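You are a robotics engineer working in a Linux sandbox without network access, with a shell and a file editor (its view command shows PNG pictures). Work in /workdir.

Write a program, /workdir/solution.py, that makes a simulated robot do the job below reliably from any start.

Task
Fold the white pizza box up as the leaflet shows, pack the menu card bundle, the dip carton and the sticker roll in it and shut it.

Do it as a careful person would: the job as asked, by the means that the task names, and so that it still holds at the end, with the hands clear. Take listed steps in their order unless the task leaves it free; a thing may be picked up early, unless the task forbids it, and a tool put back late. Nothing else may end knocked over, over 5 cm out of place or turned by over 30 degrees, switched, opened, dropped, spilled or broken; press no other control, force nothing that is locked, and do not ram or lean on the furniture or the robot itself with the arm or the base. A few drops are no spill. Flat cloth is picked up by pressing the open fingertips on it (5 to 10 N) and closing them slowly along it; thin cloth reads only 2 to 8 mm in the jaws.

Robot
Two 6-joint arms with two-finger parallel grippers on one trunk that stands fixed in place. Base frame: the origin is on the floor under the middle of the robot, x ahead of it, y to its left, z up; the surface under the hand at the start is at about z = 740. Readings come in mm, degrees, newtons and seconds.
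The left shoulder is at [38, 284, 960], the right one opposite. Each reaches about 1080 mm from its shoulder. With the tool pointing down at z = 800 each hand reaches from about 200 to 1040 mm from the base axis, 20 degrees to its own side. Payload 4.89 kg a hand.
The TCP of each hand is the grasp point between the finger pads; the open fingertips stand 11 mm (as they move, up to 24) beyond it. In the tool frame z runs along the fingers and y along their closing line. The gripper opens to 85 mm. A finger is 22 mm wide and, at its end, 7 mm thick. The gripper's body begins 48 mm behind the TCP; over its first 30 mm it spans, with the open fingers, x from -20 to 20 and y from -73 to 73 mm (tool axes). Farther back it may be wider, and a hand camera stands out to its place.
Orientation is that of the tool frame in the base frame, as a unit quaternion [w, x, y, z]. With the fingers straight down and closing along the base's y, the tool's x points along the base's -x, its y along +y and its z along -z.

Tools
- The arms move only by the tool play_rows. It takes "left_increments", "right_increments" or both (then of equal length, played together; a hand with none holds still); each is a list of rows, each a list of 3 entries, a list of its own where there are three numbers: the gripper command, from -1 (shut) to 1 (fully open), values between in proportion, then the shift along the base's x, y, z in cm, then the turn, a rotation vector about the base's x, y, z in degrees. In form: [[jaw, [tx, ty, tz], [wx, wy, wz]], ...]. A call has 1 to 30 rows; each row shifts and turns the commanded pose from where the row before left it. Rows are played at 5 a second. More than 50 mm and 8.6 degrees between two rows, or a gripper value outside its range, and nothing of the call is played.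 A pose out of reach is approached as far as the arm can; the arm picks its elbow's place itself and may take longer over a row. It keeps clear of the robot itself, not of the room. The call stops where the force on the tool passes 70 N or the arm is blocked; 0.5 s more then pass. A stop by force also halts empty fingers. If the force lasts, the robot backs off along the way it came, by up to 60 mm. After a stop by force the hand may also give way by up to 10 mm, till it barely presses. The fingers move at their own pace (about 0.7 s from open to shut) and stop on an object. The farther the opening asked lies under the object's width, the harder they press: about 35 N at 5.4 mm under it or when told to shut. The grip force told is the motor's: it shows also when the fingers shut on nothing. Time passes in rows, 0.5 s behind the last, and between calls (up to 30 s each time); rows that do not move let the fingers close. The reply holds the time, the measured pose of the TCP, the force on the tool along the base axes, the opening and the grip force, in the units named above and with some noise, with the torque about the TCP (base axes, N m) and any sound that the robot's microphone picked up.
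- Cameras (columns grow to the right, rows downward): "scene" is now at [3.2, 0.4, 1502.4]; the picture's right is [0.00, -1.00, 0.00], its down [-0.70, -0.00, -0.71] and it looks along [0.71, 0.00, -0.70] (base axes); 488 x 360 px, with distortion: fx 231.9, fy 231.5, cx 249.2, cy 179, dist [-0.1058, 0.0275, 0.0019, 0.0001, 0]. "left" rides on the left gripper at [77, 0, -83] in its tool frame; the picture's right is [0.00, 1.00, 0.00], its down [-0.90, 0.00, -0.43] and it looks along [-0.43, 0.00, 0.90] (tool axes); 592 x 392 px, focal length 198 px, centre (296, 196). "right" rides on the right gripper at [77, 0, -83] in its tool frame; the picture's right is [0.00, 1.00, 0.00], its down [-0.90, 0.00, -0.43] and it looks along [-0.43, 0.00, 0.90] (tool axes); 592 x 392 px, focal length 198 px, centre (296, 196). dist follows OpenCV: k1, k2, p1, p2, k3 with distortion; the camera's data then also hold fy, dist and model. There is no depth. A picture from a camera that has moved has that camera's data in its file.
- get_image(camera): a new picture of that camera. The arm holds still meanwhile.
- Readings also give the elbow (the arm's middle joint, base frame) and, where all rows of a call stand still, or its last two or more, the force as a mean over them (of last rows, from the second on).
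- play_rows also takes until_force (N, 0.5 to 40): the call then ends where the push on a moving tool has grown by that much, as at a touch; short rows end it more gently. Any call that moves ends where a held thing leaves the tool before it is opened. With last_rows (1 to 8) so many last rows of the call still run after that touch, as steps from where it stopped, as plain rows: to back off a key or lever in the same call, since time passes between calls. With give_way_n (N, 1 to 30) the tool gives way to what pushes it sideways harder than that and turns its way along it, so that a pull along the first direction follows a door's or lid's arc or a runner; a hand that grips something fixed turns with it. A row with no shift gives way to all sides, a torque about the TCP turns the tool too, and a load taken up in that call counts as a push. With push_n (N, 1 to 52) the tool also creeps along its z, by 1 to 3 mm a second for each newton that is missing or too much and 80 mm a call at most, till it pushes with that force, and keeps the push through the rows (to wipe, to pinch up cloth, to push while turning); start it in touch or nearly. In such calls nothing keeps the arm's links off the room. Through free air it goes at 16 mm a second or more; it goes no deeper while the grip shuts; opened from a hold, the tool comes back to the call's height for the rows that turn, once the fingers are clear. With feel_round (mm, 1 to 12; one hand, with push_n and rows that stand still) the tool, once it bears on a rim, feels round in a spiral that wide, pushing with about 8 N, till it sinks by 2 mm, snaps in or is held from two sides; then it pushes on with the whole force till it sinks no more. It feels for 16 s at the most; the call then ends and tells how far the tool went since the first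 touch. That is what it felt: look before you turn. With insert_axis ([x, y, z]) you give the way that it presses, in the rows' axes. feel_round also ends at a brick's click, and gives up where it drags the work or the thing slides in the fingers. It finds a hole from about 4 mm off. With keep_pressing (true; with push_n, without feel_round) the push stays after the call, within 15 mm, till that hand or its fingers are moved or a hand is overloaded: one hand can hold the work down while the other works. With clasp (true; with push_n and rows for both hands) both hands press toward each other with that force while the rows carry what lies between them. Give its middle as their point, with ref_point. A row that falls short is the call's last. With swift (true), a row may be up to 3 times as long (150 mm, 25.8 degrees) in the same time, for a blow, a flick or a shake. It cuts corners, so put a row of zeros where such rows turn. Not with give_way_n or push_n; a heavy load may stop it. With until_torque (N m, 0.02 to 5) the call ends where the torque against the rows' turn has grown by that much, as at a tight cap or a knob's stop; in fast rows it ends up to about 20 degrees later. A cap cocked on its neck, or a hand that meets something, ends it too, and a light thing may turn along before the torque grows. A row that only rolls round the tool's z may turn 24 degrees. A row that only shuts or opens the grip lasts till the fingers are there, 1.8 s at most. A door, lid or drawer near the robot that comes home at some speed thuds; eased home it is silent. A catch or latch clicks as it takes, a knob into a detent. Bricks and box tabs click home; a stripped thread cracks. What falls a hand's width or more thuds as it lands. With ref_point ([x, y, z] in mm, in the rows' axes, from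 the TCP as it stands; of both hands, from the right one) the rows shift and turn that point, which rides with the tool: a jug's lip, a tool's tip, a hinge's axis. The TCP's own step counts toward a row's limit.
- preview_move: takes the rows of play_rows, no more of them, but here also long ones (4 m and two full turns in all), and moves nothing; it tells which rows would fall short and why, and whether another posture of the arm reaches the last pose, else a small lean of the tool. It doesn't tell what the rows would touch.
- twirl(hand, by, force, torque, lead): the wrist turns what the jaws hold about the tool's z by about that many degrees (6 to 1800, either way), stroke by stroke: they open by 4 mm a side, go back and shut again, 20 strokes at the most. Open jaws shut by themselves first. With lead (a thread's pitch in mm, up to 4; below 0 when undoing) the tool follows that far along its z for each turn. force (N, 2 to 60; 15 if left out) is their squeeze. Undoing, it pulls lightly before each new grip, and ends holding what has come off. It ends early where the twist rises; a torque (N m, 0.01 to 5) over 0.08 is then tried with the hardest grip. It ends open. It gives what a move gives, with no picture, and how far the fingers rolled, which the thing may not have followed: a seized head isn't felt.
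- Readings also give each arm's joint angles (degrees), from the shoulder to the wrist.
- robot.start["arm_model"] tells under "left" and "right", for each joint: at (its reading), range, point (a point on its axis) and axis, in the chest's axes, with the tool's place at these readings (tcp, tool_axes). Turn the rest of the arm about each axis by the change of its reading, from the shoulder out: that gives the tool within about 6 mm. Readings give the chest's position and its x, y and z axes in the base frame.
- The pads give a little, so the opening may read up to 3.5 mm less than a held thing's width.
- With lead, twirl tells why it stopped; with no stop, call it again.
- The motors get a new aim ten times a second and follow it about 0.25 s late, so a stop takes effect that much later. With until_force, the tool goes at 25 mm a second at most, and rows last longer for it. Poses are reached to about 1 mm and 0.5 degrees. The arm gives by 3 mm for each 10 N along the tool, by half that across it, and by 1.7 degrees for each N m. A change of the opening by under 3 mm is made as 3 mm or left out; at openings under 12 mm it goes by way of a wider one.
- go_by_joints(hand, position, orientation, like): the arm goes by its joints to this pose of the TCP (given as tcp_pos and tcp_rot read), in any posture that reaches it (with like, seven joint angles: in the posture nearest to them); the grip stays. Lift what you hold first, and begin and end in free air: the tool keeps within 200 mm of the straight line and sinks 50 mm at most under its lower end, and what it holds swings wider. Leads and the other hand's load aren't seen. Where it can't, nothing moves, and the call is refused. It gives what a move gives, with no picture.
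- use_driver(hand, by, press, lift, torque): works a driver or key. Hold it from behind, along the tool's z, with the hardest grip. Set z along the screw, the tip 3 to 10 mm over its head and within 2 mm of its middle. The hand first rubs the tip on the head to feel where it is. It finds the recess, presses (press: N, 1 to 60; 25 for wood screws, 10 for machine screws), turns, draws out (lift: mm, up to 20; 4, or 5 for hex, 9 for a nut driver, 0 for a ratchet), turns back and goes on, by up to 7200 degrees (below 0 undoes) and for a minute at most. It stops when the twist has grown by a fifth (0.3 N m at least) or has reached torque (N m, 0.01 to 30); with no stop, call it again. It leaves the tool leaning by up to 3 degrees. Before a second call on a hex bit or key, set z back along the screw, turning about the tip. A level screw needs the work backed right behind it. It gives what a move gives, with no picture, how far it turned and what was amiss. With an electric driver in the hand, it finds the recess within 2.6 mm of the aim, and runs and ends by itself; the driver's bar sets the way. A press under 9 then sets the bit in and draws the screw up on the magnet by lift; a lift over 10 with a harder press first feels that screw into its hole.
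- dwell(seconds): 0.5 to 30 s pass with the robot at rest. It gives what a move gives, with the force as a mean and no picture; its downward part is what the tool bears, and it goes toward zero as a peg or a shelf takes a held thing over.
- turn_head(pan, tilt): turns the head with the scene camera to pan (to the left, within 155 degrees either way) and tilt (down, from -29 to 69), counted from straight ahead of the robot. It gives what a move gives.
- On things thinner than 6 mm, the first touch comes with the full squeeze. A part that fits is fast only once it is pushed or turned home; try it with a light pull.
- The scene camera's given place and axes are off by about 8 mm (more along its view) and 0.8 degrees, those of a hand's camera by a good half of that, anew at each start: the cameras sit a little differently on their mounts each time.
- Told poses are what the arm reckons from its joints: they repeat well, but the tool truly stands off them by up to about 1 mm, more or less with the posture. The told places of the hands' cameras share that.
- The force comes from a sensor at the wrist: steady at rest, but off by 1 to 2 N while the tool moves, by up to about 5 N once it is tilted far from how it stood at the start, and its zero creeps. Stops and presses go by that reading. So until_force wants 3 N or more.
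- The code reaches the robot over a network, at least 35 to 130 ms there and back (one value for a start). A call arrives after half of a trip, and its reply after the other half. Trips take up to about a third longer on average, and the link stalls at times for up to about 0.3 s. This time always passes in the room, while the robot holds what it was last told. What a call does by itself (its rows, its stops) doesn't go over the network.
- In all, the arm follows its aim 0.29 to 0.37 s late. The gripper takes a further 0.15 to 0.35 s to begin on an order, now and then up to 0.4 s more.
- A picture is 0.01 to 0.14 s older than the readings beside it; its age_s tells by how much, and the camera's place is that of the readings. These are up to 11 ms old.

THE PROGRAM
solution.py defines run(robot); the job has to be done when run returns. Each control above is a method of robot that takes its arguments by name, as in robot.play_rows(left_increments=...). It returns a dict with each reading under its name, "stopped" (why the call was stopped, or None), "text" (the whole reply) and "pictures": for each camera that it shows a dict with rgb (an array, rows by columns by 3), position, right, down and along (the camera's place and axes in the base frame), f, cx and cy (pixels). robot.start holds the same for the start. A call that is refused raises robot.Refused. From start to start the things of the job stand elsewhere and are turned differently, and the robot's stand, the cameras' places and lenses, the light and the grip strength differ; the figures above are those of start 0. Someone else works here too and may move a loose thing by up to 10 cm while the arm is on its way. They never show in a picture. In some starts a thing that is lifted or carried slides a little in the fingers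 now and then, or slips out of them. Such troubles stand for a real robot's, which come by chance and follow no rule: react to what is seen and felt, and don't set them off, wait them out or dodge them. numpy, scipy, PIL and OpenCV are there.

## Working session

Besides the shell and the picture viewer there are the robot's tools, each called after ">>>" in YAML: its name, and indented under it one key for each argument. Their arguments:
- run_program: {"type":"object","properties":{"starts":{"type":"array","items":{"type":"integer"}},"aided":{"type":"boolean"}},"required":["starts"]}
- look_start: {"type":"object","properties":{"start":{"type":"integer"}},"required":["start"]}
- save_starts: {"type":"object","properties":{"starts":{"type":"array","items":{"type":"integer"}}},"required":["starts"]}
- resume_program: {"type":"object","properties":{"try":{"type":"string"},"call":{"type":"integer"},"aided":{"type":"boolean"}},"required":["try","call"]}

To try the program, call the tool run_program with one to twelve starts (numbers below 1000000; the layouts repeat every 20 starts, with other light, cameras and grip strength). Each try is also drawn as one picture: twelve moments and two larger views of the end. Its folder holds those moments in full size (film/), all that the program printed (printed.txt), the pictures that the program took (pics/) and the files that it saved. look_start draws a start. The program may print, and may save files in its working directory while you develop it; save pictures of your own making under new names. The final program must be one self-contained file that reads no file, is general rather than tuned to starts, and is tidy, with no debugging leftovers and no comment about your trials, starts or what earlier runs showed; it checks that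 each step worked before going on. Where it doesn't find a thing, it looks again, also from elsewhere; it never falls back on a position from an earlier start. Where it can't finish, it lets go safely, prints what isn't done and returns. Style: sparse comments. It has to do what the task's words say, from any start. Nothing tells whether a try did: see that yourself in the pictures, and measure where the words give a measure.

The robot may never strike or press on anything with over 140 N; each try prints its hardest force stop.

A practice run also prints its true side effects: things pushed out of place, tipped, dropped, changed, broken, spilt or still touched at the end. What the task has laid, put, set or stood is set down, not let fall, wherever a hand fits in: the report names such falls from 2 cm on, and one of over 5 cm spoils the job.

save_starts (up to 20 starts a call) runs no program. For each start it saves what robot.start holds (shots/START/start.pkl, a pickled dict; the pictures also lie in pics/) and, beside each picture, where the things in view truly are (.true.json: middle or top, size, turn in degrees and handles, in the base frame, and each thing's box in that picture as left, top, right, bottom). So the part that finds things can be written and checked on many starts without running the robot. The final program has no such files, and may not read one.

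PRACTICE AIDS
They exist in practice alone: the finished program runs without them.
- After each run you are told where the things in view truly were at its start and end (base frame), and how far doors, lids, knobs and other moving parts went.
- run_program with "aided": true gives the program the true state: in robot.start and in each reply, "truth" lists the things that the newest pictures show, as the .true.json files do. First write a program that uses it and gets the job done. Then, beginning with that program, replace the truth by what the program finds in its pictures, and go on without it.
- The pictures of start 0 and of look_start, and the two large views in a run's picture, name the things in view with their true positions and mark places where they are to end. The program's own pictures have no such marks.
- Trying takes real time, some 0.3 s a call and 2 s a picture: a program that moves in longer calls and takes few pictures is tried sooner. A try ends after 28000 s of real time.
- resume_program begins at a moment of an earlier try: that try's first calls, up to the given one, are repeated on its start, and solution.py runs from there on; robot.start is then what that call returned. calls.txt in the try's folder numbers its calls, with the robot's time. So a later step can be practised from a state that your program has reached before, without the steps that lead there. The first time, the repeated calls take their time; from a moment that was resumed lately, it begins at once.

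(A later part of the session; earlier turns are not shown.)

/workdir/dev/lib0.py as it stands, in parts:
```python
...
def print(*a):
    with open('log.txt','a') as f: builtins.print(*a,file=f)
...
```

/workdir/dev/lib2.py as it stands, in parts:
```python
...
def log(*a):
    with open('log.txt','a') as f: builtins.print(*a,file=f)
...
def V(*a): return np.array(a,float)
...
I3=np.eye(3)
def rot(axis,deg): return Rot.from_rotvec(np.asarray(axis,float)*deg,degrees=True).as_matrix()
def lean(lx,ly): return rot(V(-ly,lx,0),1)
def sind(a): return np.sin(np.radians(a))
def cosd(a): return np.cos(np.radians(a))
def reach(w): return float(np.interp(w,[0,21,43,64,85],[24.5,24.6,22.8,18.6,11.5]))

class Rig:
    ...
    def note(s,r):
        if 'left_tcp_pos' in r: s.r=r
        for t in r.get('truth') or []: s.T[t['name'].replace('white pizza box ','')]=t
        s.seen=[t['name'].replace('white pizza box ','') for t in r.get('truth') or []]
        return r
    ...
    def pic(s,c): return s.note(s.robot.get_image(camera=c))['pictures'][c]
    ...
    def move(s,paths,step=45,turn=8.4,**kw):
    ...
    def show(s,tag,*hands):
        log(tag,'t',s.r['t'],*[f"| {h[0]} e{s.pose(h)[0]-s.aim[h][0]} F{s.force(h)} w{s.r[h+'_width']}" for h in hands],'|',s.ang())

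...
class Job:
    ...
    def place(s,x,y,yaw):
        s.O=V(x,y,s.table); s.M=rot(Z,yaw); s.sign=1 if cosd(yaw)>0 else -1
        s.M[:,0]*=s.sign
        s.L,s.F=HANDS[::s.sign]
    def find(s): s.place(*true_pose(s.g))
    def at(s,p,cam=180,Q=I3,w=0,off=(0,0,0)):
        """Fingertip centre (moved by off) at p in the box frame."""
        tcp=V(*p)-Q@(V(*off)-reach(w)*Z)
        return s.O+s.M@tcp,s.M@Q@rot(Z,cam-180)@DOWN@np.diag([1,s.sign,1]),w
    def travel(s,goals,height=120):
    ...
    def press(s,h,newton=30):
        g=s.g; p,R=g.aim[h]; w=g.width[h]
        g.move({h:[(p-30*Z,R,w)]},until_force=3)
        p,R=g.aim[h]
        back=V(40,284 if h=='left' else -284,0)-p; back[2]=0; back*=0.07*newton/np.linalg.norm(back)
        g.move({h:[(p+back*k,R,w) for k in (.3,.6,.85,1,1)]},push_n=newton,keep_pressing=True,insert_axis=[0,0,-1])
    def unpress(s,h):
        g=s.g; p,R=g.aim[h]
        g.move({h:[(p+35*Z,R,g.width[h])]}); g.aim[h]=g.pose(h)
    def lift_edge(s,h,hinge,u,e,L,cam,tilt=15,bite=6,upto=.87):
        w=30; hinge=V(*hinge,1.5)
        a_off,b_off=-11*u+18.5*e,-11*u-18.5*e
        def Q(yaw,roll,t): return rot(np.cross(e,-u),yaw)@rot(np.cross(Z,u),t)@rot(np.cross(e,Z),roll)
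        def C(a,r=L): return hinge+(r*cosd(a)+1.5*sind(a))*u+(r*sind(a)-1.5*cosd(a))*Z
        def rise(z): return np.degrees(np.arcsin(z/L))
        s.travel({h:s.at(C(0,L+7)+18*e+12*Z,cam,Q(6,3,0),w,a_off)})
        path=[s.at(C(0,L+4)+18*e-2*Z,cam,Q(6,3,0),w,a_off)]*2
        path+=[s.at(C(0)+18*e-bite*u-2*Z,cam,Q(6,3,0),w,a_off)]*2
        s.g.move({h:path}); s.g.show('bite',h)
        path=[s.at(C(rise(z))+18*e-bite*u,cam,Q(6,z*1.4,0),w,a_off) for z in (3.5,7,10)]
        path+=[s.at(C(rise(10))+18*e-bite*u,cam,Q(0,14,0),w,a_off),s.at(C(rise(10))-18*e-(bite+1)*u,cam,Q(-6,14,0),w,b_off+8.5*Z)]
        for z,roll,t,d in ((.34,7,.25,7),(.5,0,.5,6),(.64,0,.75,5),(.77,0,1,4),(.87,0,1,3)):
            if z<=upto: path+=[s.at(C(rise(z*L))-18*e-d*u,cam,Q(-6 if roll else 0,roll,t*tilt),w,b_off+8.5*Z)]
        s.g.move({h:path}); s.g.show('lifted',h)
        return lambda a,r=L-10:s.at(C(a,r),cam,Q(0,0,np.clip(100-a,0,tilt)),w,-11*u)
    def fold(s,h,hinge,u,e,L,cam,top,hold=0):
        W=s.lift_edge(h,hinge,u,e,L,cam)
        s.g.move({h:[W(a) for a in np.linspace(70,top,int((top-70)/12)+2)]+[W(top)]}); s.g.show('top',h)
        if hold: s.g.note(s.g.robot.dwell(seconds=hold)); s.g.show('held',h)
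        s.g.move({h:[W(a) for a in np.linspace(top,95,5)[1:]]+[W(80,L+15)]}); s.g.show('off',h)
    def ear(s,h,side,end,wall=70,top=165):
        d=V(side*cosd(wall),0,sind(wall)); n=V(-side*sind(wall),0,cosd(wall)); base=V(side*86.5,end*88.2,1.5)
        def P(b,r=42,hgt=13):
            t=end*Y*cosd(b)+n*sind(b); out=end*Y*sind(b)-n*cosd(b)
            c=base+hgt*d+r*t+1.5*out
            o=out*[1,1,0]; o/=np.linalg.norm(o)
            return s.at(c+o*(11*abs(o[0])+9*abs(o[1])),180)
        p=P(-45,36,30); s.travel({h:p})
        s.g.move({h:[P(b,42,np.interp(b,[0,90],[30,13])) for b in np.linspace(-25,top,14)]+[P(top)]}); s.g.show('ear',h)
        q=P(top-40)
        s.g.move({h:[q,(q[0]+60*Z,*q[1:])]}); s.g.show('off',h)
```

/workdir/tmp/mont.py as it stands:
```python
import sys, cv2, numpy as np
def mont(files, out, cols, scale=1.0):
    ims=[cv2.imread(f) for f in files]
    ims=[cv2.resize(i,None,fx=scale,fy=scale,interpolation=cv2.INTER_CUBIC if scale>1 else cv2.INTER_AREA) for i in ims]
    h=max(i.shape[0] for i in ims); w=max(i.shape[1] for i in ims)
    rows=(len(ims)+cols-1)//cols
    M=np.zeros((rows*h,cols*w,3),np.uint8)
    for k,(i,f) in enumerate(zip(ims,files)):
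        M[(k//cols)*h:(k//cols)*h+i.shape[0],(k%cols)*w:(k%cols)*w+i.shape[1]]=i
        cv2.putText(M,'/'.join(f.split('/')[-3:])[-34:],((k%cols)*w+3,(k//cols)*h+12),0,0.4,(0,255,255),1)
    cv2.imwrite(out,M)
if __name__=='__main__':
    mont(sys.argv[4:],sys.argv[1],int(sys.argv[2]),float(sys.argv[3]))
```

```bash
cd /workdir && python3 - <<'E'
import pickle,numpy as np
np.set_printoptions(precision=2,suppress=True)
s=pickle.load(open('shots/16/start.pkl','rb'))
print([k for k in s])
for h in ('left','right'):
    m=s['arm_model'][h]
    print(h,{k:v for k,v in m.items() if k!='joints'})
    for j in m.get('joints',[]): print(j)
for k in range(20):
    s=pickle.load(open(f'shots/{k}/start.pkl','rb'))
    print(k,s['chest position'],s['chest axes'][0],end=' | ')
E
cat tmp/geo.py | head -40
```

```text
['stopped', 'text', 't', 'left_tcp_pos', 'left_tcp_rot', 'left_force', 'left_wrist_torque', 'left_width', 'left_finger_force', 'left_joint angles', 'left_elbow', 'right_tcp_pos', 'right_tcp_rot', 'right_force', 'right_wrist_torque', 'right_width', 'right_finger_force', 'right_joint angles', 'right_elbow', 'chest position', 'chest axes', 'head pan, tilt', 'pictures', 'arm_model']
left {'at': [9.96, 6.86, 0.0, 93.55, 100.42, 89.96, 9.95], 'range': [[-170.0, 170.0], [-95.0, 112.0], [0.0, 0.0], [2.0, 164.0], [-66.0, 273.0], [-170.0, 170.0], [-175.0, 175.0]], 'point': [[60.0, 420.0, 0.0], [36.1, 284.1, 0.0], [36.1, 284.1, 0.0], [108.8, 404.3, 422.0], [488.5, 337.7, 351.1], [466.6, 212.6, 351.1], [565.1, 195.2, 251.1]], 'axis': [[0.0, 0.0, -1.0], [0.1729, 0.9849, 0.0], [0.0, 0.0, 0.0], [0.1729, 0.9849, 0.0], [-0.1729, -0.9849, 0.0], [0.9849, -0.1729, 0.0002], [-0.0001, 0.0008, 1.0]], 'slides': [False, False, False, False, False, False, False], 'tcp': [565.1, 195.1, 109.1], 'tool_axes':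 [[-1.0, 0.0001, -0.0001], [0.0001, 1.0, -0.0008], [0.0001, -0.0008, -1.0]]}
right {'at': [-7.47, 15.52, 0.0, 92.35, 107.89, 90.08, -7.44], 'range': [[-170.0, 170.0], [-95.0, 112.0], [0.0, 0.0], [2.0, 164.0], [-66.0, 273.0], [-170.0, 170.0], [-175.0, 175.0]], 'point': [[60.0, -420.0, 0.0], [78.0, -283.2, 0.0], [78.0, -283.2, 0.0], [173.6, -427.8, 409.5], [543.6, -476.4, 289.2], [560.1, -350.4, 289.2], [659.3, -363.6, 189.3]], 'axis': [[0.0, 0.0, 1.0], [0.1301, 0.9915, 0.0], [0.0, 0.0, 0.0], [0.1301, 0.9915, 0.0], [-0.1301, -0.9915, 0.0], [-0.9915, 0.1301, -0.0004], [0.0003, -0.0014, -1.0]], 'slides': [False, False, False, False, False, False, False], 'tcp': [659.3, -363.8, 47.2], 'tool_axes': [[-1.0, 0.0005, -0.0003], [0.0005, 1.0, -0.0014], [0.0003, -0.0014, -1.0]]}
0 [0.1, -0.1, 960.1] [1.0, -0.0004, 0.0] | 1 [0.1, -0.1, 960.1] [1.0, -0.0004, 0.0] | 2 [-0.1, -0.1, 960.1] [1.0, -0.0004, 0.0] | 3 [-0.2, -0.0, 960.1] [1.0, 0.0, 0.0] | 4 [0.0, -0.1, 960.0] [1.0, -0.0004, 0.0] | 5 [-0.2, -0.0, 959.9] [1.0, -0.0004, 0.0] | 6 [0.0, -0.0, 960.1] [1.0, 0.0, 0.0] | 7 [-0.1, -0.1, 959.9] [1.0, 0.0, 0.0] | 8 [-0.0, 0.0, 960.0] [1.0, 0.0, 0.0] | 9 [-0.0, 0.2, 959.8] [1.0, -0.0004, 0.0] | 10 [-0.1, -0.1, 960.0] [1.0, -0.0004, 0.0] | 11 [0.2, 0.0, 959.9] [1.0, 0.0, 0.0] | 12 [-0.1, 0.1, 960.0] [1.0, -0.0004, 0.0] | 13 [0.1, -0.0, 960.0] [1.0, -0.0004, 0.0] | 14 [0.0, 0.0, 960.0] [1.0, 0.0, 0.0] | 15 [-0.1, 0.1, 960.0] [1.0, 0.0, 0.0] | 16 [-0.0, -0.0, 960.0] [1.0, -0.0004, 0.0] | 17 [-0.1, 0.0, 960.0] [1.0, -0.0004, 0.0] | 18 [0.1, -0.1, 959.8] [1.0, 0.0, 0.0] | 19 [0.0, -0.1, 960.0] [1.0, -0.0004, 0.0] | import json,numpy as np,glob
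acc={}
POSE={}
for i in range(20):
    T={}
    for c in ('scene','left','right'):
        for t in json.load(open(f'shots/{i}/pics/000_{c}.true.json'))['things']: T[t['name'].replace('white pizza box ','')]=t
    c=np.array(T['white pizza box']['centre'][:2]); a=np.radians(T['white pizza box']['yaw'])
    P=np.array([T[n][k][:2] for n in ('inner wall','wall top','front wall','back wall','lid','lid flap') if n in T for k in ('centre','pivot')]+[c])
    m=P.mean(0); v=np.linalg.svd(P-m)[2][0]
    if v@[-np.sin(a),np.cos(a)]<0: v=-v
    u=np.array([v[1],-v[0]]); c=m+((c-m)@v)*v
    for n,t in T.items():
        for k in ('centre','pivot','handles','top'):
            if k in t and ('moves' in t or n=='inside'):
                p=np.array(t[k]).ravel()[:2]-c; acc.setdefault((n,k),[]).append([p@u,p@v])
for k,v in sorted(acc.items()): print(k,np.round(np.mean(v,0),2),len(v),end=' ; ')
```

```bash
cd /workdir && cat > dev/arm.py <<'E'
import numpy as np, pickle, json
from scipy.spatial.transform import Rotation as Rot
S=pickle.load(open('/workdir/shots/16/start.pkl','rb')); MOD=S['arm_model']; IDX=[0,1,3,4,5,6]
def fk(h,q):
    m=MOD[h]; R=np.eye(3); t=np.array([0,0,960.]); P=[];A=[]
    for k,i in enumerate(IDX):
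        a=np.array(m['axis'][i]);p=np.array(m['point'][i]); P.append(R@p+t); A.append(R@a)
        r=Rot.from_rotvec(a/np.linalg.norm(a)*(q[k]-m['at'][i]),degrees=True).as_matrix()
        t=t+R@(p-r@p); R=R@r
    return R@np.array(m['tcp'])+t,R@np.array(m['tool_axes']).T,np.array(P),np.array(A)
def ik(h,p,R,q=None):
    q=np.array([MOD[h]['at'][i] for i in IDX],float) if q is None else q.copy()
    for it in range(100):
        p0,R0,P,A=fk(h,q)
        e=np.r_[p-p0,200*Rot.from_matrix(R@R0.T).as_rotvec()]
        if np.linalg.norm(e)<0.3: break
        J=np.r_[np.cross(A,p0-P).T,200*A.T]
        d=np.degrees(J.T@np.linalg.solve(J@J.T+25*np.eye(6),e)); q+=d*min(1,20/np.abs(d).max())
    return q,np.linalg.norm(e)
def seg(a,b,r,name):
    n=int(np.linalg.norm(b-a)/max(r*.5,5))+2
    return [(*(a+(b-a)*k),r,name) for k in np.linspace(0,1,n)]
NAMES=['upper','elbow','fore','w1','w2','w3','grip','cam','finger']
def body(h,p,R,w=0,q=None):
    q,e=ik(h,p,R,q); p0,R0,P,A=fk(h,q)
    n=P[4]-P[3]; n/=np.linalg.norm(n); x,y,z=R.T
    el=P[2]; o=seg(P[1],el+131*n,56,0)+seg(el-10*n,el+160*n,60,1)+seg(el,P[3],42,2)+seg(P[3]-20*n,P[3]+70*n,43,3)
    d=P[5]-P[4]; d/=np.linalg.norm(d)
    o+=seg(P[4]-20*d,P[4]+50*d,43,4)+seg(P[5]-20*z,p-150*z,43,5)+seg(p-150*z,p-100*z,40,6)
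    o+=seg(p-65*z-45*y,p-65*z+45*y,22,6)+seg(p-100*z+40*x,p-100*z+82*x,20,7)+seg(p-100*z-36*x,p-100*z-37*x,20,7)
    for s in (-1,1): o+=seg(p+14*z+s*(w/2+2)*y,p-15*z+s*(w/2+4)*y,11,8)+seg(p-15*z+s*(w/2+4)*y,p-55*z+s*55*y,14,8)
    return np.array(o),q,e
def gap(a,b):
    D=np.linalg.norm(a[:,None,:3]-b[None,:,:3],axis=2)-a[:,None,3]-b[None,:,3]
    i,j=np.unravel_index(D.argmin(),D.shape)
    return D[i,j],NAMES[int(a[i,4])]+'-'+NAMES[int(b[j,4])]
def truth(i):
    T={}
    for c in ('scene','left','right'):
        for t in json.load(open(f'/workdir/shots/{i}/pics/000_{c}.true.json'))['things']: T[t['name'].replace('white pizza box ','')]=t
    return T
E
python3 - <<'E'
import sys; sys.path.insert(0,'dev')
from arm import *
for i in range(20):
    T=truth(i); b=T['white pizza box']
    a=np.radians(b['yaw']); c=np.array(b['centre'][:2]); R=np.array([[np.cos(a),-np.sin(a)],[np.sin(a),np.cos(a)]])
    print(i,b['centre'][:2],b['yaw'],*[f"{n[:4]}{np.round((np.array(T[n]['centre'][:2])-c)@R).astype(int)}" for n in T if 'moves' not in T[n] and n not in('white pizza box','inside')])
E
python3 tmp/mont.py tmp/m.png 5 0.75 $(for i in $(seq 0 19); do echo shots/$i/pics/000_scene.png; done)
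```

```text
0 [698.0, -120.0] -13.0 menu[-73 551] dip [ 262 -210] stic[  63 -317]
1 [662.0, -16.0] -21.0 menu[-60 481] dip [ 100 -241] stic[ 266 -288]
2 [749.0, -28.0] -4.0 menu[ 41 482] dip [  84 -278] stic[ -68 -310]
3 [557.0, 7.0] 0.0 menu[ 83 431] dip [ -43 -335] stic[ 183 -177] leaf[322 115]
4 [727.0, 13.0] 12.0 menu[118 462] dip [  27 -265] stic[ 258 -207]
5 [638.0, 94.0] -161.0 menu[-162 -246] dip [150 419] stic[-39 483]
6 [673.0, -14.0] -161.0 menu[-195 -344] dip [148 355] stic[212 169]
7 [731.0, -64.0] -11.0 menu[-150  456] dip [-122 -281] stic[  59 -302]
8 [773.0, -269.0] 33.0 menu[228 504] dip [-208 -234] stic[-294 -112]
9 [697.0, 189.0] -179.0 menu[ -11 -309] dip [-133  547] stic[ 70 444]
10 [618.0, -12.0] -8.0 menu[ 27 616] dip [ -51 -262] stic[ 145 -236]
11 [567.0, 61.0] 179.0 menu[ -62 -275] dip [ 43 547] stic[-13 438]
12 [601.0, -23.0] -12.0 menu[-172  349] dip [  96 -378] stic[315 -47]
13 [727.0, 92.0] -40.0 menu[-337  201] dip [ 308 -218] stic[ 250 -304]
14 [694.0, -136.0] -14.0 menu[-40 485] dip [ 158 -210] stic[ -47 -284]
15 [656.0, -19.0] 27.0 menu[202 405] dip [ 133 -299] stic[-151 -354]
16 [656.0, 1.0] 2.0 menu[ 11 485] dip [  -8 -267] stic[ -45 -421]
17 [755.0, -1.0] 32.0 menu[313 286] dip [-301 -120] stic[-223 -231]
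18 [598.0, -92.0] 42.0 menu[232 337] dip [-184 -334] stic[-247 -144] leaf[ 318 -117]
19 [692.0, 15.0] 1.0 menu[ 31 434] dip [ 145 -199] stic[  -2 -409]
```

View /workdir/tmp/m.png

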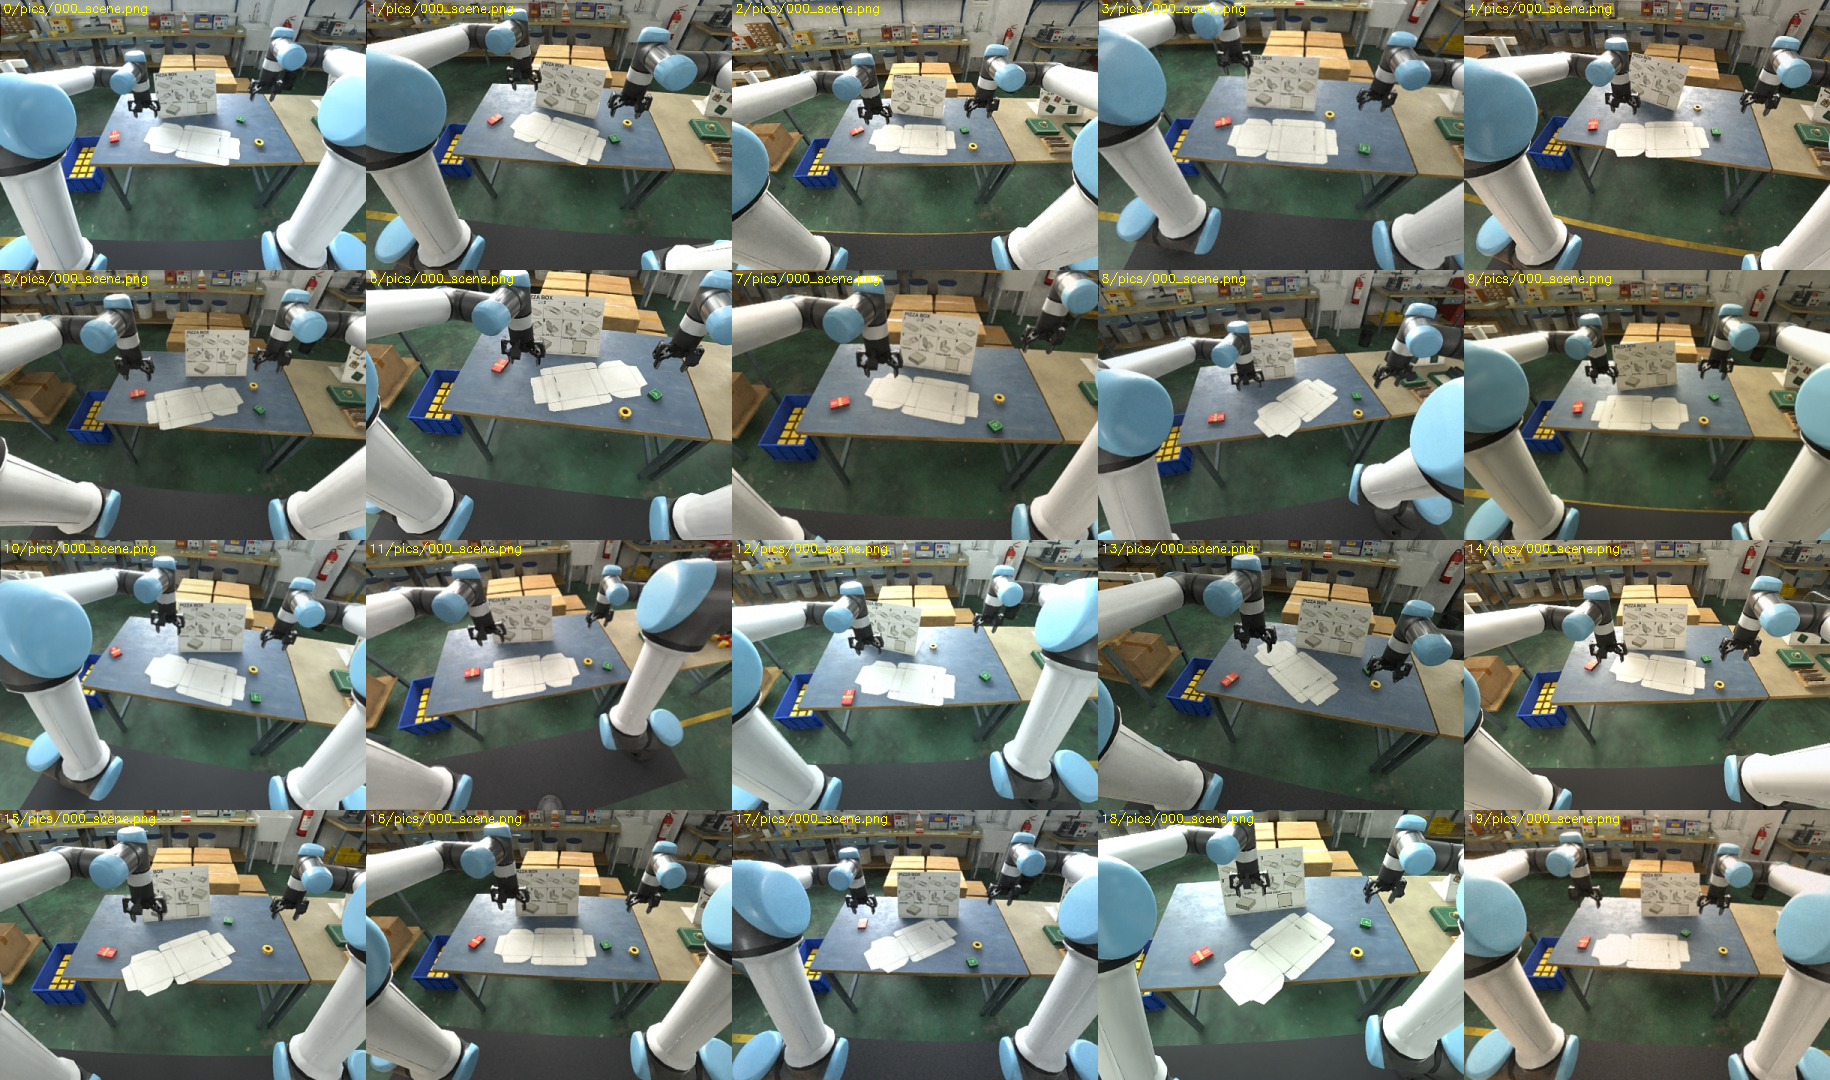

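```bash
cd /workdir && cat > dev/clear.py <<'E'
import sys; sys.path.insert(0,'/workdir/dev')
from arm import *
exec(open('/workdir/dev/lib2.py').read())
LAY=[(*truth(i)['white pizza box']['centre'][:2],truth(i)['white pizza box']['yaw']) for i in range(20)]
def job(l):
    j=Job.__new__(Job); j.table=740.; j.place(*l); return j
def check(f,lay=LAY):
    out=[]
    for l in lay:
        j=job(l); worst=(1e9,'')
        for pair in f(j):
            B={h:body(h,*p) for h,p in pair.items()}
            g=gap(B['left'][0],B['right'][0])
            for h in B:
                q=B[h][1]
                if B[h][2]>1: g=(-999,'reach')
                elif abs(q[5])>173: g=(-998,'roll')
            worst=min(worst,g)
        out.append(worst)
    return ' '.join('%d'%g[0] for g in out)+' | '+str(min(out)[1])
E
python3 - <<'E'
exec(open('/workdir/dev/clear.py').read())
print([int(l[2]) for l in LAY])
for side in (-1,1):
  for ly,hx in ((15,50),(30,50),(40,50),(30,0)):
    print(side,ly,hx,check(lambda j:[{j.L:j.at((-side*hx,0,3),180,lean(0,ly)),j.F:j.at((side*151,-18,0),180,w=30)},{j.L:j.at((-side*hx,0,3),180,lean(0,ly)),j.F:j.at((side*120,-18,40),180,lean(side*15,0),w=30)}]))
print('top',check(lambda j:[{j.L:j.at((0,55,3),180,lean(0,15)),j.F:j.at((side*45,-25,30),180,w=30)} for side in (-1,1)]))
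print('top',check(lambda j:[{j.L:j.at((0,55,3),180,lean(0,30)),j.F:j.at((side*45,-25,30),180,w=30)} for side in (-1,1)]))
print('top',check(lambda j:[{j.L:j.at((0,0,3),180,lean(0,35)),j.F:j.at((side*45,-60,30),180,w=30)} for side in (-1,1)]))
E
```

```text
[-13, -21, -4, 0, 12, -161, -161, -11, 33, -179, -8, 179, -12, -40, -14, 27, 2, 32, 42, 1]
-1 15 50 56 56 56 56 56 56 56 56 -999 56 56 56 56 55 56 56 56 56 56 56 | reach
-1 30 50 75 75 75 75 75 75 75 75 75 75 75 75 75 60 75 75 75 75 75 75 | elbow-w2
-1 40 50 83 83 83 83 83 83 83 83 83 83 83 83 83 36 83 83 83 83 83 83 | elbow-w2
-1 30 0 29 29 29 29 29 29 29 29 29 29 29 29 29 29 29 29 29 29 29 29 | cam-finger
1 15 50 56 56 -999 56 -999 56 56 56 52 56 56 56 56 56 56 56 56 -999 51 -999 | reach
1 30 50 75 75 -999 75 -999 75 75 75 75 75 75 75 75 75 75 75 75 -999 75 -999 | reach
1 40 50 86 86 -999 86 -999 86 86 86 86 86 86 86 86 86 86 86 86 -999 86 -999 | reach
1 30 0 33 33 -999 33 -999 33 33 33 33 33 33 33 33 33 33 33 33 -999 33 -999 | reach
top 6 6 6 6 6 6 6 6 6 6 6 6 6 6 6 6 6 6 6 6 | grip-grip
top 18 18 18 18 18 18 18 18 18 18 18 18 18 18 18 18 18 18 18 18 | grip-grip
top 12 12 12 12 12 12 12 12 12 12 12 12 12 12 12 12 12 12 12 12 | grip-grip
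```

```bash
cd /workdir
python3 - <<'E'
exec(open('/workdir/dev/clear.py').read())
lay=[(650,-40,0),(650,-40,10),(650,-40,-10),(700,-100,0),(600,40,180)]
for cam in (180,90):
 for side in (-1,1):
  for ly in (20,30):
    print(cam,side,ly,check(lambda j:[{j.L:j.at((-side*45,25,3),cam,lean(0,ly)),j.F:j.at(p,180,lean(side*t,0),w=30)} for p,t in (((side*151,7,0),0),((side*120,7,40),15),((side*95,-20,43),5),((side*60,-45,30),0))],lay))
E
python3 - <<'E'
s=open('/workdir/dev/lib2.py').read()
s=s.replace("""        path=[s.at(C(0,L+4)+18*e-2*Z,cam,Q(6,3,0),w,a_off)]*2
        path+=[s.at(C(0)+18*e-bite*u-2*Z,cam,Q(6,3,0),w,a_off)]*2""","""        p=s.g.aim[h]; s.g.move({h:[(p[0]-20*Z,p[1],w)]},until_force=3); s.g.show('touch',h)
        dz=(s.g.aim[h][0]-p[0])[2]+12; log('dz',dz); dz=(dz-.5)*Z
        path=[s.at(C(0)+18*e-k*u+dz,cam,Q(6,3,0),w,a_off) for k in (0,bite/2,bite)]""")
s=s.replace("bite=6","bite=10").replace("((.34,7,.25,7),(.5,0,.5,6),(.64,0,.75,5),(.77,0,1,4),(.87,0,1,3))","((.34,7,.25,10),(.5,0,.5,8),(.64,0,.75,6),(.77,0,1,4),(.87,0,1,3))")
s=s.replace("r=L-10:s.at(C(a,r),cam","r=L-10:s.at(C(a,r)-e*np.interp(a,[70,110],[0,shift]),cam").replace("upto=.87)","upto=.87,shift=0)")
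s=s.replace("W=s.lift_edge(h,hinge,u,e,L,cam)","W=s.lift_edge(h,hinge,u,e,L,cam,shift=shift)").replace("top,hold=0)","top,hold=0,shift=0)")
s=s.replace("""        p,R=g.aim[h]
        back""","""        p,R=g.aim[h]; log('card z',(p+R[:,2]*reach(w))[2])
        back""")
open('/workdir/dev/lib2.py','w').write(s)
E
cat > dev/e4.py <<'E'
def run(robot):
    j=Job(robot); g=j.g
    j.travel({j.F:j.at((-150,-60,150),180,w=30)})
    for side in (-1,1):
        j.travel({j.L:j.at((-side*45,25,15),180,lean(0,25))})
        j.press(j.L,40); g.show('hold',j.L)
        g.pic(j.F); j.find()
        j.fold(j.F,(side*86.5,7),side*X,Y,53.5,180,141,hold=20*(side<0),shift=52)
        j.travel({j.F:j.at((0,-150,120),180,w=30)})
        j.unpress(j.L)
    g.pic(j.F); g.show('end')
E
cat dev/lib2.py dev/e4.py > solution.py
```

```text
180 -1 20 28 28 28 28 28 | cam-finger
180 -1 30 46 46 46 46 46 | cam-finger
180 1 20 39 39 39 39 39 | grip-cam
180 1 30 51 51 51 51 51 | finger-cam
90 -1 20 42 42 42 42 42 | grip-finger
90 -1 30 53 53 53 53 53 | grip-finger
90 1 20 42 42 42 42 42 | grip-finger
90 1 30 53 53 53 53 53 | grip-finger
```

>>> run_program:
  starts: [16]
  aided: true

```text
start 16: the program ran to its end; ended at 69 s after 28 calls; force stops 1, the hardest at 70 N; side effects: none; picture: runs/015_start16/film.png
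truly, at the start (base frame, mm): white pizza box middle [656.0, 1.0, 741.0], turned 2.0 degrees; menu card bundle middle [650.0, 486.0, 749.0], turned 155.0 degrees; white pizza box inside top [656.0, 3.0, 743.0], turned 2.0 degrees; dip carton middle [657.0, -266.0, 752.0], turned 23.0 degrees; sticker roll middle [626.0, -421.0, 751.0], turned 28.0 degrees; white pizza box inner wall middle [663.0, -176.0, 741.0], turned to -0.0 degrees (shut 90.0, open 0.0); white pizza box left lid wing middle [545.0, 232.0, 741.0], turned to 0.0 degrees (shut 90.0, open 0.0); white pizza box left back ear middle [539.0, 115.0, 741.0], turned to 0.0 degrees (shut 90.0, open 0.0); white pizza box lid middle [647.0, 232.0, 741.0], turned to 0.0 degrees (shut 90.0, open 0.0); white pizza box wall top middle [661.0, -147.0, 741.0], turned to -0.0 degrees (shut 90.0, open 0.0); white pizza box back wall middle [652.0, 120.0, 741.0], turned to -0.0 degrees (shut 90.0, open 0.0); white pizza box front wall middle [660.0, -117.0, 741.0], turned to -0.0 degrees (shut 90.0, open 0.0); white pizza box lid flap middle [643.0, 341.0, 741.0], turned to 0.0 degrees (shut 90.0, open 0.0); white pizza box left front ear middle [547.0, -120.0, 741.0], turned to -0.0 degrees (shut 90.0, open 0.0); white pizza box right lid wing middle [750.0, 240.0, 741.0], turned to 0.0 degrees (shut 90.0, open 0.0); white pizza box left side middle [543.0, -3.0, 741.0], turned to 0.0 degrees (shut 90.0, open 0.0)
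truly, at the end (base frame, mm): white pizza box middle [659.0, 2.0, 742.0], turned 3.0 degrees; menu card bundle middle [650.0, 486.0, 749.0], turned 155.0 degrees; white pizza box inside top [659.0, 4.0, 743.0], turned 3.0 degrees; dip carton middle [657.0, -266.0, 752.0], turned 23.0 degrees; sticker roll middle [626.0, -421.0, 751.0], turned 28.0 degrees; white pizza box left side middle [549.0, -3.0, 754.0], turned to 28.2 degrees (shut 90.0, open 0.0); white pizza box back wall middle [653.0, 121.0, 741.0], turned to -0.0 degrees (shut 90.0, open 0.0); white pizza box left back ear middle [544.0, 115.0, 754.0], turned to 0.1 degrees (shut 90.0, open 0.0); white pizza box wall top middle [666.0, -146.0, 742.0], turned to -0.0 degrees (shut 90.0, open 0.0); white pizza box inner wall middle [668.0, -175.0, 742.0], turned to -0.0 degrees (shut 90.0, open 0.0); white pizza box front wall middle [665.0, -116.0, 742.0], turned to 0.1 degrees (shut 90.0, open 0.0); white pizza box left front ear middle [555.0, -120.0, 754.0], turned to 0.1 degrees (shut 90.0, open 0.0); white pizza box right side middle [772.0, 8.0, 742.0], turned to 0.0 degrees (shut 90.0, open 0.0); white pizza box right front ear middle [778.0, -110.0, 742.0], turned to 1.1 degrees (shut 90.0, open 0.0); white pizza box right back ear middle [766.0, 125.0, 742.0], turned to 1.1 degrees (shut 90.0, open 0.0); white pizza box lid middle [648.0, 233.0, 741.0], turned to 0.0 degrees (shut 90.0, open 0.0)
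truly, parts that move: white pizza box inner wall turns from 90 (shut) to 0 (open) degrees: -0 at the start, -0 to -0 on the way, -0 at the end; white pizza box left lid wing turns from 90 (shut) to 0 (open) degrees: 0 at the start, 0 to 0 on the way, 0 at the end; white pizza box left back ear turns from 90 (shut) to 0 (open) degrees: 0 at the start, 0 to 0.1 on the way, 0.1 at the end; white pizza box lid turns from 90 (shut) to 0 (open) degrees: 0 at the start, 0 to 0 on the way, 0 at the end; white pizza box wall top turns from 90 (shut) to 0 (open) degrees: -0 at the start, -0 to -0 on the way, -0 at the end; white pizza box back wall turns from 90 (shut) to 0 (open) degrees: -0 at the start, -0 to -0 on the way, -0 at the end; white pizza box front wall turns from 90 (shut) to 0 (open) degrees: -0 at the start, -0 to 0.1 on the way, 0.1 at the end; white pizza box lid flap turns from 90 (shut) to 0 (open) degrees: 0 at the start, 0 to 0 on the way, 0 at the end
```

```bash
cd /workdir && dev/last
```

```text
/workdir/runs/015_start16
card z 743.9876602002942
hold t 8.6 | l e[ 2.6 -0.7 -1.7] F[-1.8  0.1 38.4] w0.0 | box 656 1 741 2.0 0
touch t 12.8 | r e[0. 0. 0.] F[-0.8 -0.3  2.3] w30.9 | box 656 1 741 2.0 0
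dz 1.2372831111239293
bite t 14.2 | r e[-4.7  0.2  1.7] F[-14.8  -0.5   6.8] w31.3 | box 656 1 741 2.0 0
lifted t 17.8 | r e[-4.  -0.   3.6] F[-13.   -2.6  11.7] w31.3 | box 660 2 741 3.0 0 ls=53
STOP stopped in row 5 (right hand): the held thing left the tool; the commanded pose is now the measured one
top t 21.5 | r e[-0.  -0.3 -0. ] F[-0.2 -0.5  0.3] w30.0 | box 660 2 741 3.0 0 ls=28
held t 42.1 | r e[-0.  -0.3 -0. ] F[-0.4 -0.5  0.1] w30.0 | box 660 2 741 3.0 0 ls=28
off t 44.0 | r e[ 0.2 -0.2  0.3] F[ 0.  -0.4  0.2] w30.0 | box 660 2 741 3.0 0 ls=28
card z 744.0083619860268
hold t 53.1 | l e[ 2.6 -0.8 -1.8] F[-5.   0.4 39.8] w0.0 | box 659 3 741 3.0 0 ls=28
touch t 57.4 | r e[0. 0. 0.] F[-0.9 -0.9  1.5] w30.0 | box 659 3 741 3.0 0 ls=28
dz 1.2372831111239293
bite t 58.8 | r e[ 4.5 -0.6  2.1] F[15.9  2.4  0.6] w30.0 | box 659 2 741 3.0 0 ls=28
  >> ['stops so far: 1, the hardest at 70 N']
STOP stopped in row 4 (right hand): the force on the tool passed its limit at 70 N (the readings are from after the stop); th
lifted t 60.1 | r e[0. 0. 0.] F[-0.7 -0.1  1.2] w29.6 | box 659 2 741 3.0 0 ls=28 rbe=1 rfe=1
  >> ['stops so far: 1, the hardest at 70 N']
top t 63.1 | r e[ 0.7 -0.4 -0.8] F[ 1.  -0.4 -0.1] w29.6 | box 659 2 741 3.0 0 ls=28 rbe=1 rfe=1
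  >> ['stops so far: 1, the hardest at 70 N']
off t 65.1 | r e[ 0.5 -0.8 -0.6] F[ 0.7 -0.8 -0.3] w30.0 | box 659 2 741 3.0 0 ls=28 rbe=1 rfe=1
  >> ['stops so far: 1, the hardest at 70 N']
  >> ['stops so far: 1, the hardest at 70 N']
end t 69.4 | box 659 2 742 3.0 0 ls=28 rbe=1 rfe=1
```

```bash
cd /workdir && ls runs/015_start16/film; python3 - <<'E'
import cv2,glob
f=sorted(glob.glob('/workdir/runs/015_start16/film/*'))
ims=[cv2.imread(x) for x in f]; print(ims[0].shape)
h,w=ims[0].shape[:2]
import numpy as np
c=[cv2.resize(i[int(h*.2):int(h*.65),int(w*.25):int(w*.8)],None,fx=2,fy=2,interpolation=cv2.INTER_CUBIC) for i in (ims[2],ims[3],ims[9],ims[10])]
cv2.imwrite('/workdir/tmp/m.png',np.vstack([np.hstack(c[:2]),np.hstack(c[2:])]))
E
cat runs/015_start16/calls.txt | tail -12
```

```text
00_0s.png
01_5s.png
02_11s.png
03_11s.png
04_18s.png
05_42s.png
06_47s.png
07_53s.png
08_59s.png
09_59s.png
10_65s.png
11_69s.png
(400, 640, 3)
17 51.3 s play_rows
18 53.1 s play_rows
19 53.1 s get_image
20 55.9 s play_rows
21 57.4 s play_rows
22 58.8 s play_rows
23 60.1 s play_rows
24 63.1 s play_rows
25 65.1 s play_rows
26 68.4 s play_rows
27 69.4 s play_rows
28 69.4 s get_image
```

View /workdir/tmp/m.png

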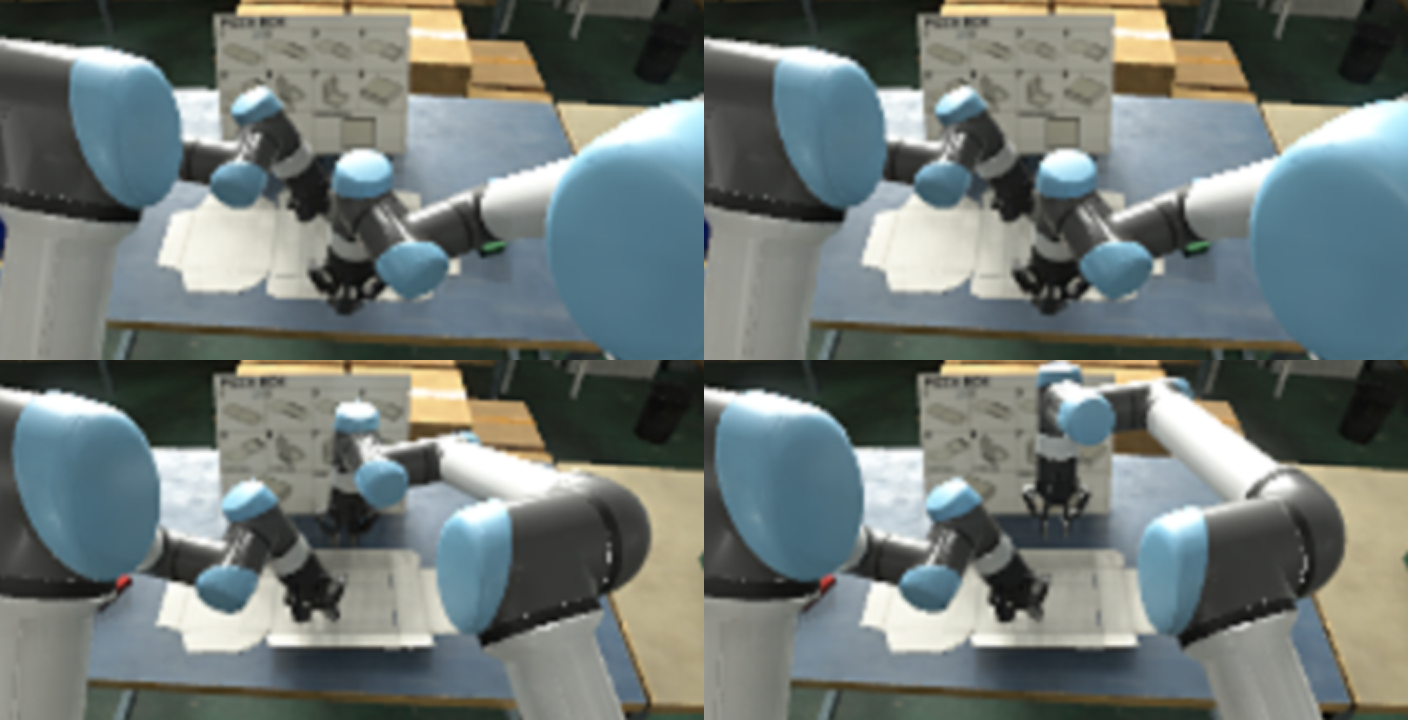

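```bash
cd /workdir && python3 - <<'E'
s=open('/workdir/dev/lib2.py').read()
a=s.index("    def lift_edge"); b=s.index("    def ear(")
s=s[:a]+'''    def pry(s,h,hinge,u,L,cam,top=55,bite=(10,6)):
        g=s.g; hinge=V(*hinge,1.5); Q=rot(np.cross(Z,u),4)
        def P(a,r): return s.at(hinge+(r*cosd(a)+1.5*sind(a))*u+(r*sind(a)-1.5*cosd(a))*Z,cam,Q,0,-11*u)
        p,R,_=P(0,L+5); s.travel({h:(p+10*Z,R,0)})
        g.move({h:[(p-10*Z,R,0)]},until_force=3)
        dz=(g.aim[h][0]-p)[2]-1; log('dz',dz)
        def P2(a,r):
            p,R,w=P(a,r); return p+dz*Z,R,w
        g.move({h:[P2(0,L-k) for k in (0,bite[0]/2,bite[0])]}); g.show('bite',h)
        g.move({h:[P2(a,L-np.interp(a,[15,55],bite)) for a in np.linspace(0,top,7)[1:]]}); g.show('pried',h)
        g.move({h:[P2(top*.8,L),P2(top*.55,L+8)]}); g.show('let',h)
    def sweep(s,h,hinge,u,L,cam,start,top,shift=V(0,0,0),hold=0):
        g=s.g; hinge=V(*hinge,1.5)
        def P(a,out=0):
            deep=np.interp(a,[30,90],[18,13]); r=L-deep*(a>90)
            c=hinge+(r*cosd(a)+1.5*sind(a)+out)*u+(r*sind(a)-1.5*cosd(a)-deep*(a<=90))*Z
            c[2]=max(c[2],4)
            return s.at(c+shift*np.clip((a-60)/50,0,1),cam,I3,0,-11*u)
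        o=L*(1-cosd(start))+6
        g.move({h:[P(start,o)]+[P(a,np.interp(a,[start,80],[-3,0])) for a in np.linspace(start,top,int((top-start)/10)+2)]+[P(top)]}); g.show('top',h)
        if hold: s.g.note(s.g.robot.dwell(seconds=hold)); s.g.show('held',h)
        p=P(70,8)
        g.move({h:[P(a) for a in np.linspace(top,95,4)[1:]]+[(p[0]+35*Z,*p[1:])]}); g.show('off',h)
'''+s[b:]
open('/workdir/dev/lib2.py','w').write(s)
E
cat > dev/e4.py <<'E'
def run(robot):
    j=Job(robot); g=j.g
    j.travel({j.F:j.at((-150,-60,150),180)})
    for side in (-1,1):
        j.travel({j.L:j.at((-side*45,25,15),180,lean(0,25))})
        j.press(j.L,40); g.show('hold',j.L)
        g.pic(j.F); j.find()
        j.pry(j.F,(side*86.5,25),side*X,53.5,180)
        j.sweep(j.F,(side*86.5,15),side*X,53.5,180,28,138,-50*Y,hold=20*(side<0))
        j.travel({j.F:j.at((0,-150,120),180)})
        j.unpress(j.L)
    g.pic(j.F); g.show('end')
    j.travel({j.L:j.at((0,200,15),90,lean(0,15))}); j.press(j.L); g.pic(j.L)
    for side,end in ((1,-1),(1,1),(-1,1),(-1,-1)):
        j.find()
        j.ear(j.F,side,end)
    j.travel({j.F:j.at((0,-150,120),270)})
    g.pic(j.F); g.show('end'); g.pic('scene'); g.show('end')
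E
cat dev/lib2.py dev/e4.py > solution.py
```

```text
(no output)
```

>>> run_program:
  starts: [16]
  aided: true

```text
start 16: the program ran to its end; ended at 112 s after 48 calls; force stops 0; side effects: pizza lid is still touched; picture: runs/016_start16/film.png
truly, at the start (base frame, mm): white pizza box middle [656.0, 1.0, 741.0], turned 2.0 degrees; menu card bundle middle [650.0, 486.0, 749.0], turned 155.0 degrees; white pizza box inside top [656.0, 3.0, 743.0], turned 2.0 degrees; dip carton middle [657.0, -266.0, 752.0], turned 23.0 degrees; sticker roll middle [626.0, -421.0, 751.0], turned 28.0 degrees; white pizza box inner wall middle [663.0, -176.0, 741.0], turned to -0.0 degrees (shut 90.0, open 0.0); white pizza box left lid wing middle [545.0, 232.0, 741.0], turned to 0.0 degrees (shut 90.0, open 0.0); white pizza box left back ear middle [539.0, 115.0, 741.0], turned to 0.0 degrees (shut 90.0, open 0.0); white pizza box lid middle [647.0, 232.0, 741.0], turned to 0.0 degrees (shut 90.0, open 0.0); white pizza box wall top middle [661.0, -147.0, 741.0], turned to -0.0 degrees (shut 90.0, open 0.0); white pizza box back wall middle [652.0, 120.0, 741.0], turned to -0.0 degrees (shut 90.0, open 0.0); white pizza box front wall middle [660.0, -117.0, 741.0], turned to -0.0 degrees (shut 90.0, open 0.0); white pizza box lid flap middle [643.0, 341.0, 741.0], turned to 0.0 degrees (shut 90.0, open 0.0); white pizza box left front ear middle [547.0, -120.0, 741.0], turned to -0.0 degrees (shut 90.0, open 0.0); white pizza box right lid wing middle [750.0, 240.0, 741.0], turned to 0.0 degrees (shut 90.0, open 0.0); white pizza box left side middle [543.0, -3.0, 741.0], turned to 0.0 degrees (shut 90.0, open 0.0)
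truly, at the end (base frame, mm): white pizza box middle [658.0, 2.0, 742.0], turned 2.0 degrees; menu card bundle middle [650.0, 486.0, 749.0], turned 155.0 degrees; white pizza box inside top [658.0, 4.0, 743.0], turned 2.0 degrees; dip carton middle [657.0, -266.0, 752.0], turned 23.0 degrees; sticker roll middle [626.0, -421.0, 751.0], turned 28.0 degrees; white pizza box lid middle [651.0, 233.0, 741.0], turned to 0.0 degrees (shut 90.0, open 0.0); white pizza box back wall middle [654.0, 120.0, 741.0], turned to -0.0 degrees (shut 90.0, open 0.0); white pizza box left lid wing middle [548.0, 234.0, 742.0], turned to 0.1 degrees (shut 90.0, open 0.0); white pizza box right lid wing middle [753.0, 240.0, 742.0], turned to 0.1 degrees (shut 90.0, open 0.0); white pizza box left back ear middle [589.0, 91.0, 775.0], turned to 84.8 degrees (shut 90.0, open 0.0); white pizza box lid flap middle [647.0, 342.0, 741.0], turned to 0.0 degrees (shut 90.0, open 0.0); white pizza box right back ear middle [727.0, 96.0, 778.0], turned to 82.6 degrees (shut 90.0, open 0.0); white pizza box left front ear middle [595.0, -90.0, 775.0], turned to 85.3 degrees (shut 90.0, open 0.0); white pizza box right front ear middle [732.0, -88.0, 778.0], turned to 82.9 degrees (shut 90.0, open 0.0); white pizza box wall top middle [662.0, -146.0, 742.0], turned to -0.0 degrees (shut 90.0, open 0.0); white pizza box inner wall middle [663.0, -175.0, 742.0], turned to -0.0 degrees (shut 90.0, open 0.0)
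truly, parts that move: white pizza box inner wall turns from 90 (shut) to 0 (open) degrees: -0 at the start, -0 to -0 on the way, -0 at the end; white pizza box left lid wing turns from 90 (shut) to 0 (open) degrees: 0 at the start, 0 to 0.1 on the way, 0.1 at the end; white pizza box left back ear turns from 90 (shut) to 0 (open) degrees: 0 at the start, 0 to 165.2 on the way, 84.8 at the end; white pizza box lid turns from 90 (shut) to 0 (open) degrees: 0 at the start, 0 to 0.1 on the way, 0 at the end; white pizza box wall top turns from 90 (shut) to 0 (open) degrees: -0 at the start, -0 to -0 on the way, -0 at the end; white pizza box back wall turns from 90 (shut) to 0 (open) degrees: -0 at the start, -0.2 to -0 on the way, -0 at the end; white pizza box front wall turns from 90 (shut) to 0 (open) degrees: -0 at the start, -0 to -0 on the way, 0 at the end; white pizza box lid flap turns from 90 (shut) to 0 (open) degrees: 0 at the start, 0 to 0 on the way, 0 at the end
```

```bash
cd /workdir && dev/last
```

```text
/workdir/runs/016_start16
card z 744.0874265276005
hold t 8.6 | l e[ 2.7 -0.7 -1.8] F[-4.8  0.2 39.2] w0.0 | box 656 1 741 2.0 0
dz -0.4729980201802846
bite t 14.3 | r e[-6.9 -0.   1.1] F[-17.7  -2.3   7.2] w0.0 | box 658 2 741 2.0 0
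pried t 16.2 | r e[-3.7 -0.   0.5] F[-9.7  0.1  3.4] w0.0 | box 659 2 741 2.0 0 ls=48
let t 17.4 | r e[ 0.1 -0.3  0.3] F[0.6 0.5 0. ] w0.0 | box 659 2 741 2.0 0 ls=20
top t 21.1 | r e[-0.4  0.6  0.7] F[-3.2  1.8  3.1] w0.0 | box 659 2 741 2.0 0 ls=133
held t 41.7 | r e[-0.1  0.4  0.5] F[-2.2  1.7  2.8] w0.0 | box 659 2 741 2.0 0 ls=133
off t 43.5 | r e[ 0.2 -0.5 -0.3] F[ 0.4 -0.9  0.2] w0.0 | box 659 2 741 2.0 0 ls=79
card z 743.8075731530121
hold t 52.5 | l e[ 2.2 -0.5 -1.6] F[-5.5  0.5 40.1] w0.0 | box 658 2 741 2.0 0 ls=79
dz -0.4729980201802846
bite t 58.2 | r e[ 7.8 -0.6  2.3] F[23.6  2.9  0.3] w0.0 | box 657 2 741 2.0 0 ls=79 rs=1
pried t 60.1 | r e[ 3.4 -0.6  2.3] F[8.7 0.8 3.4] w0.0 | box 657 2 741 2.0 0 ls=79 rs=51
let t 61.3 | r e[-0.9  0.3 -0.1] F[ 0.2 -0.1 -0.5] w0.0 | box 657 2 741 2.0 0 ls=79 rs=21
top t 65.0 | r e[0.9 0.8 2. ] F[3.3 1.1 2.4] w0.0 | box 657 1 741 2.0 0 ls=79 rs=133
off t 66.8 | r e[-1.   0.6 -0.4] F[ 0.2 -0.4 -0.5] w0.0 | box 657 1 741 2.0 0 ls=79 rs=68
end t 70.1 | box 658 2 742 2.0 0 ls=79 rs=68
card z 744.9121655280031
ear t 84.2 | r e[-0.4  0.3 -0.8] F[-0.3 -0.3  0.3] w0.0 | box 658 2 742 2.0 0 rfe=162 rs=65
off t 85.6 | r e[-0.6  0.5 -0.7] F[ 0.1  0.4 -0.5] w0.0 | box 658 2 742 2.0 0 rfe=84 rs=64
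ear t 91.9 | r e[ 0.2  0.  -0.4] F[-0.4  0.5 -0.3] w0.0 | box 658 2 742 2.0 0 ls=79 rbe=161 rfe=83 rs=64
off t 93.2 | r e[ 0.1  0.6 -0.9] F[ 0.2  0.1 -0.2] w0.0 | box 658 2 742 2.0 0 ls=79 rbe=83 rfe=83 rs=64
ear t 99.5 | r e[-0.6  0.1 -1. ] F[ 0.8  0.9 -0.1] w0.0 | box 658 2 742 2.0 0 lbe=165 ls=75 rbe=83 rs=64
off t 100.9 | r e[-0.5  0.3 -1.3] F[-0.1 -0.4 -0.9] w0.0 | box 658 2 742 2.0 0 lbe=85 ls=74 rbe=83 rfe=83 rs=64
ear t 107.2 | r e[-0.7 -0.  -1.3] F[ 1.4 -0.8  0.1] w0.0 | box 658 2 742 2.0 0 lbe=85 lfe=166 ls=76 rbe=83
off t 108.6 | r e[-1.   0.1 -1.2] F[ 0.8 -0.2 -0.6] w0.0 | box 658 2 742 2.0 0 lbe=85 lfe=86 ls=74 rbe=83
end t 111.9 | box 658 2 742 2.0 0 lbe=85 lfe=85 rbe=83 rfe=83
end t 111.9 | box 658 2 742 2.0 0 lbe=85 lfe=85 rbe=83 rfe=83
```

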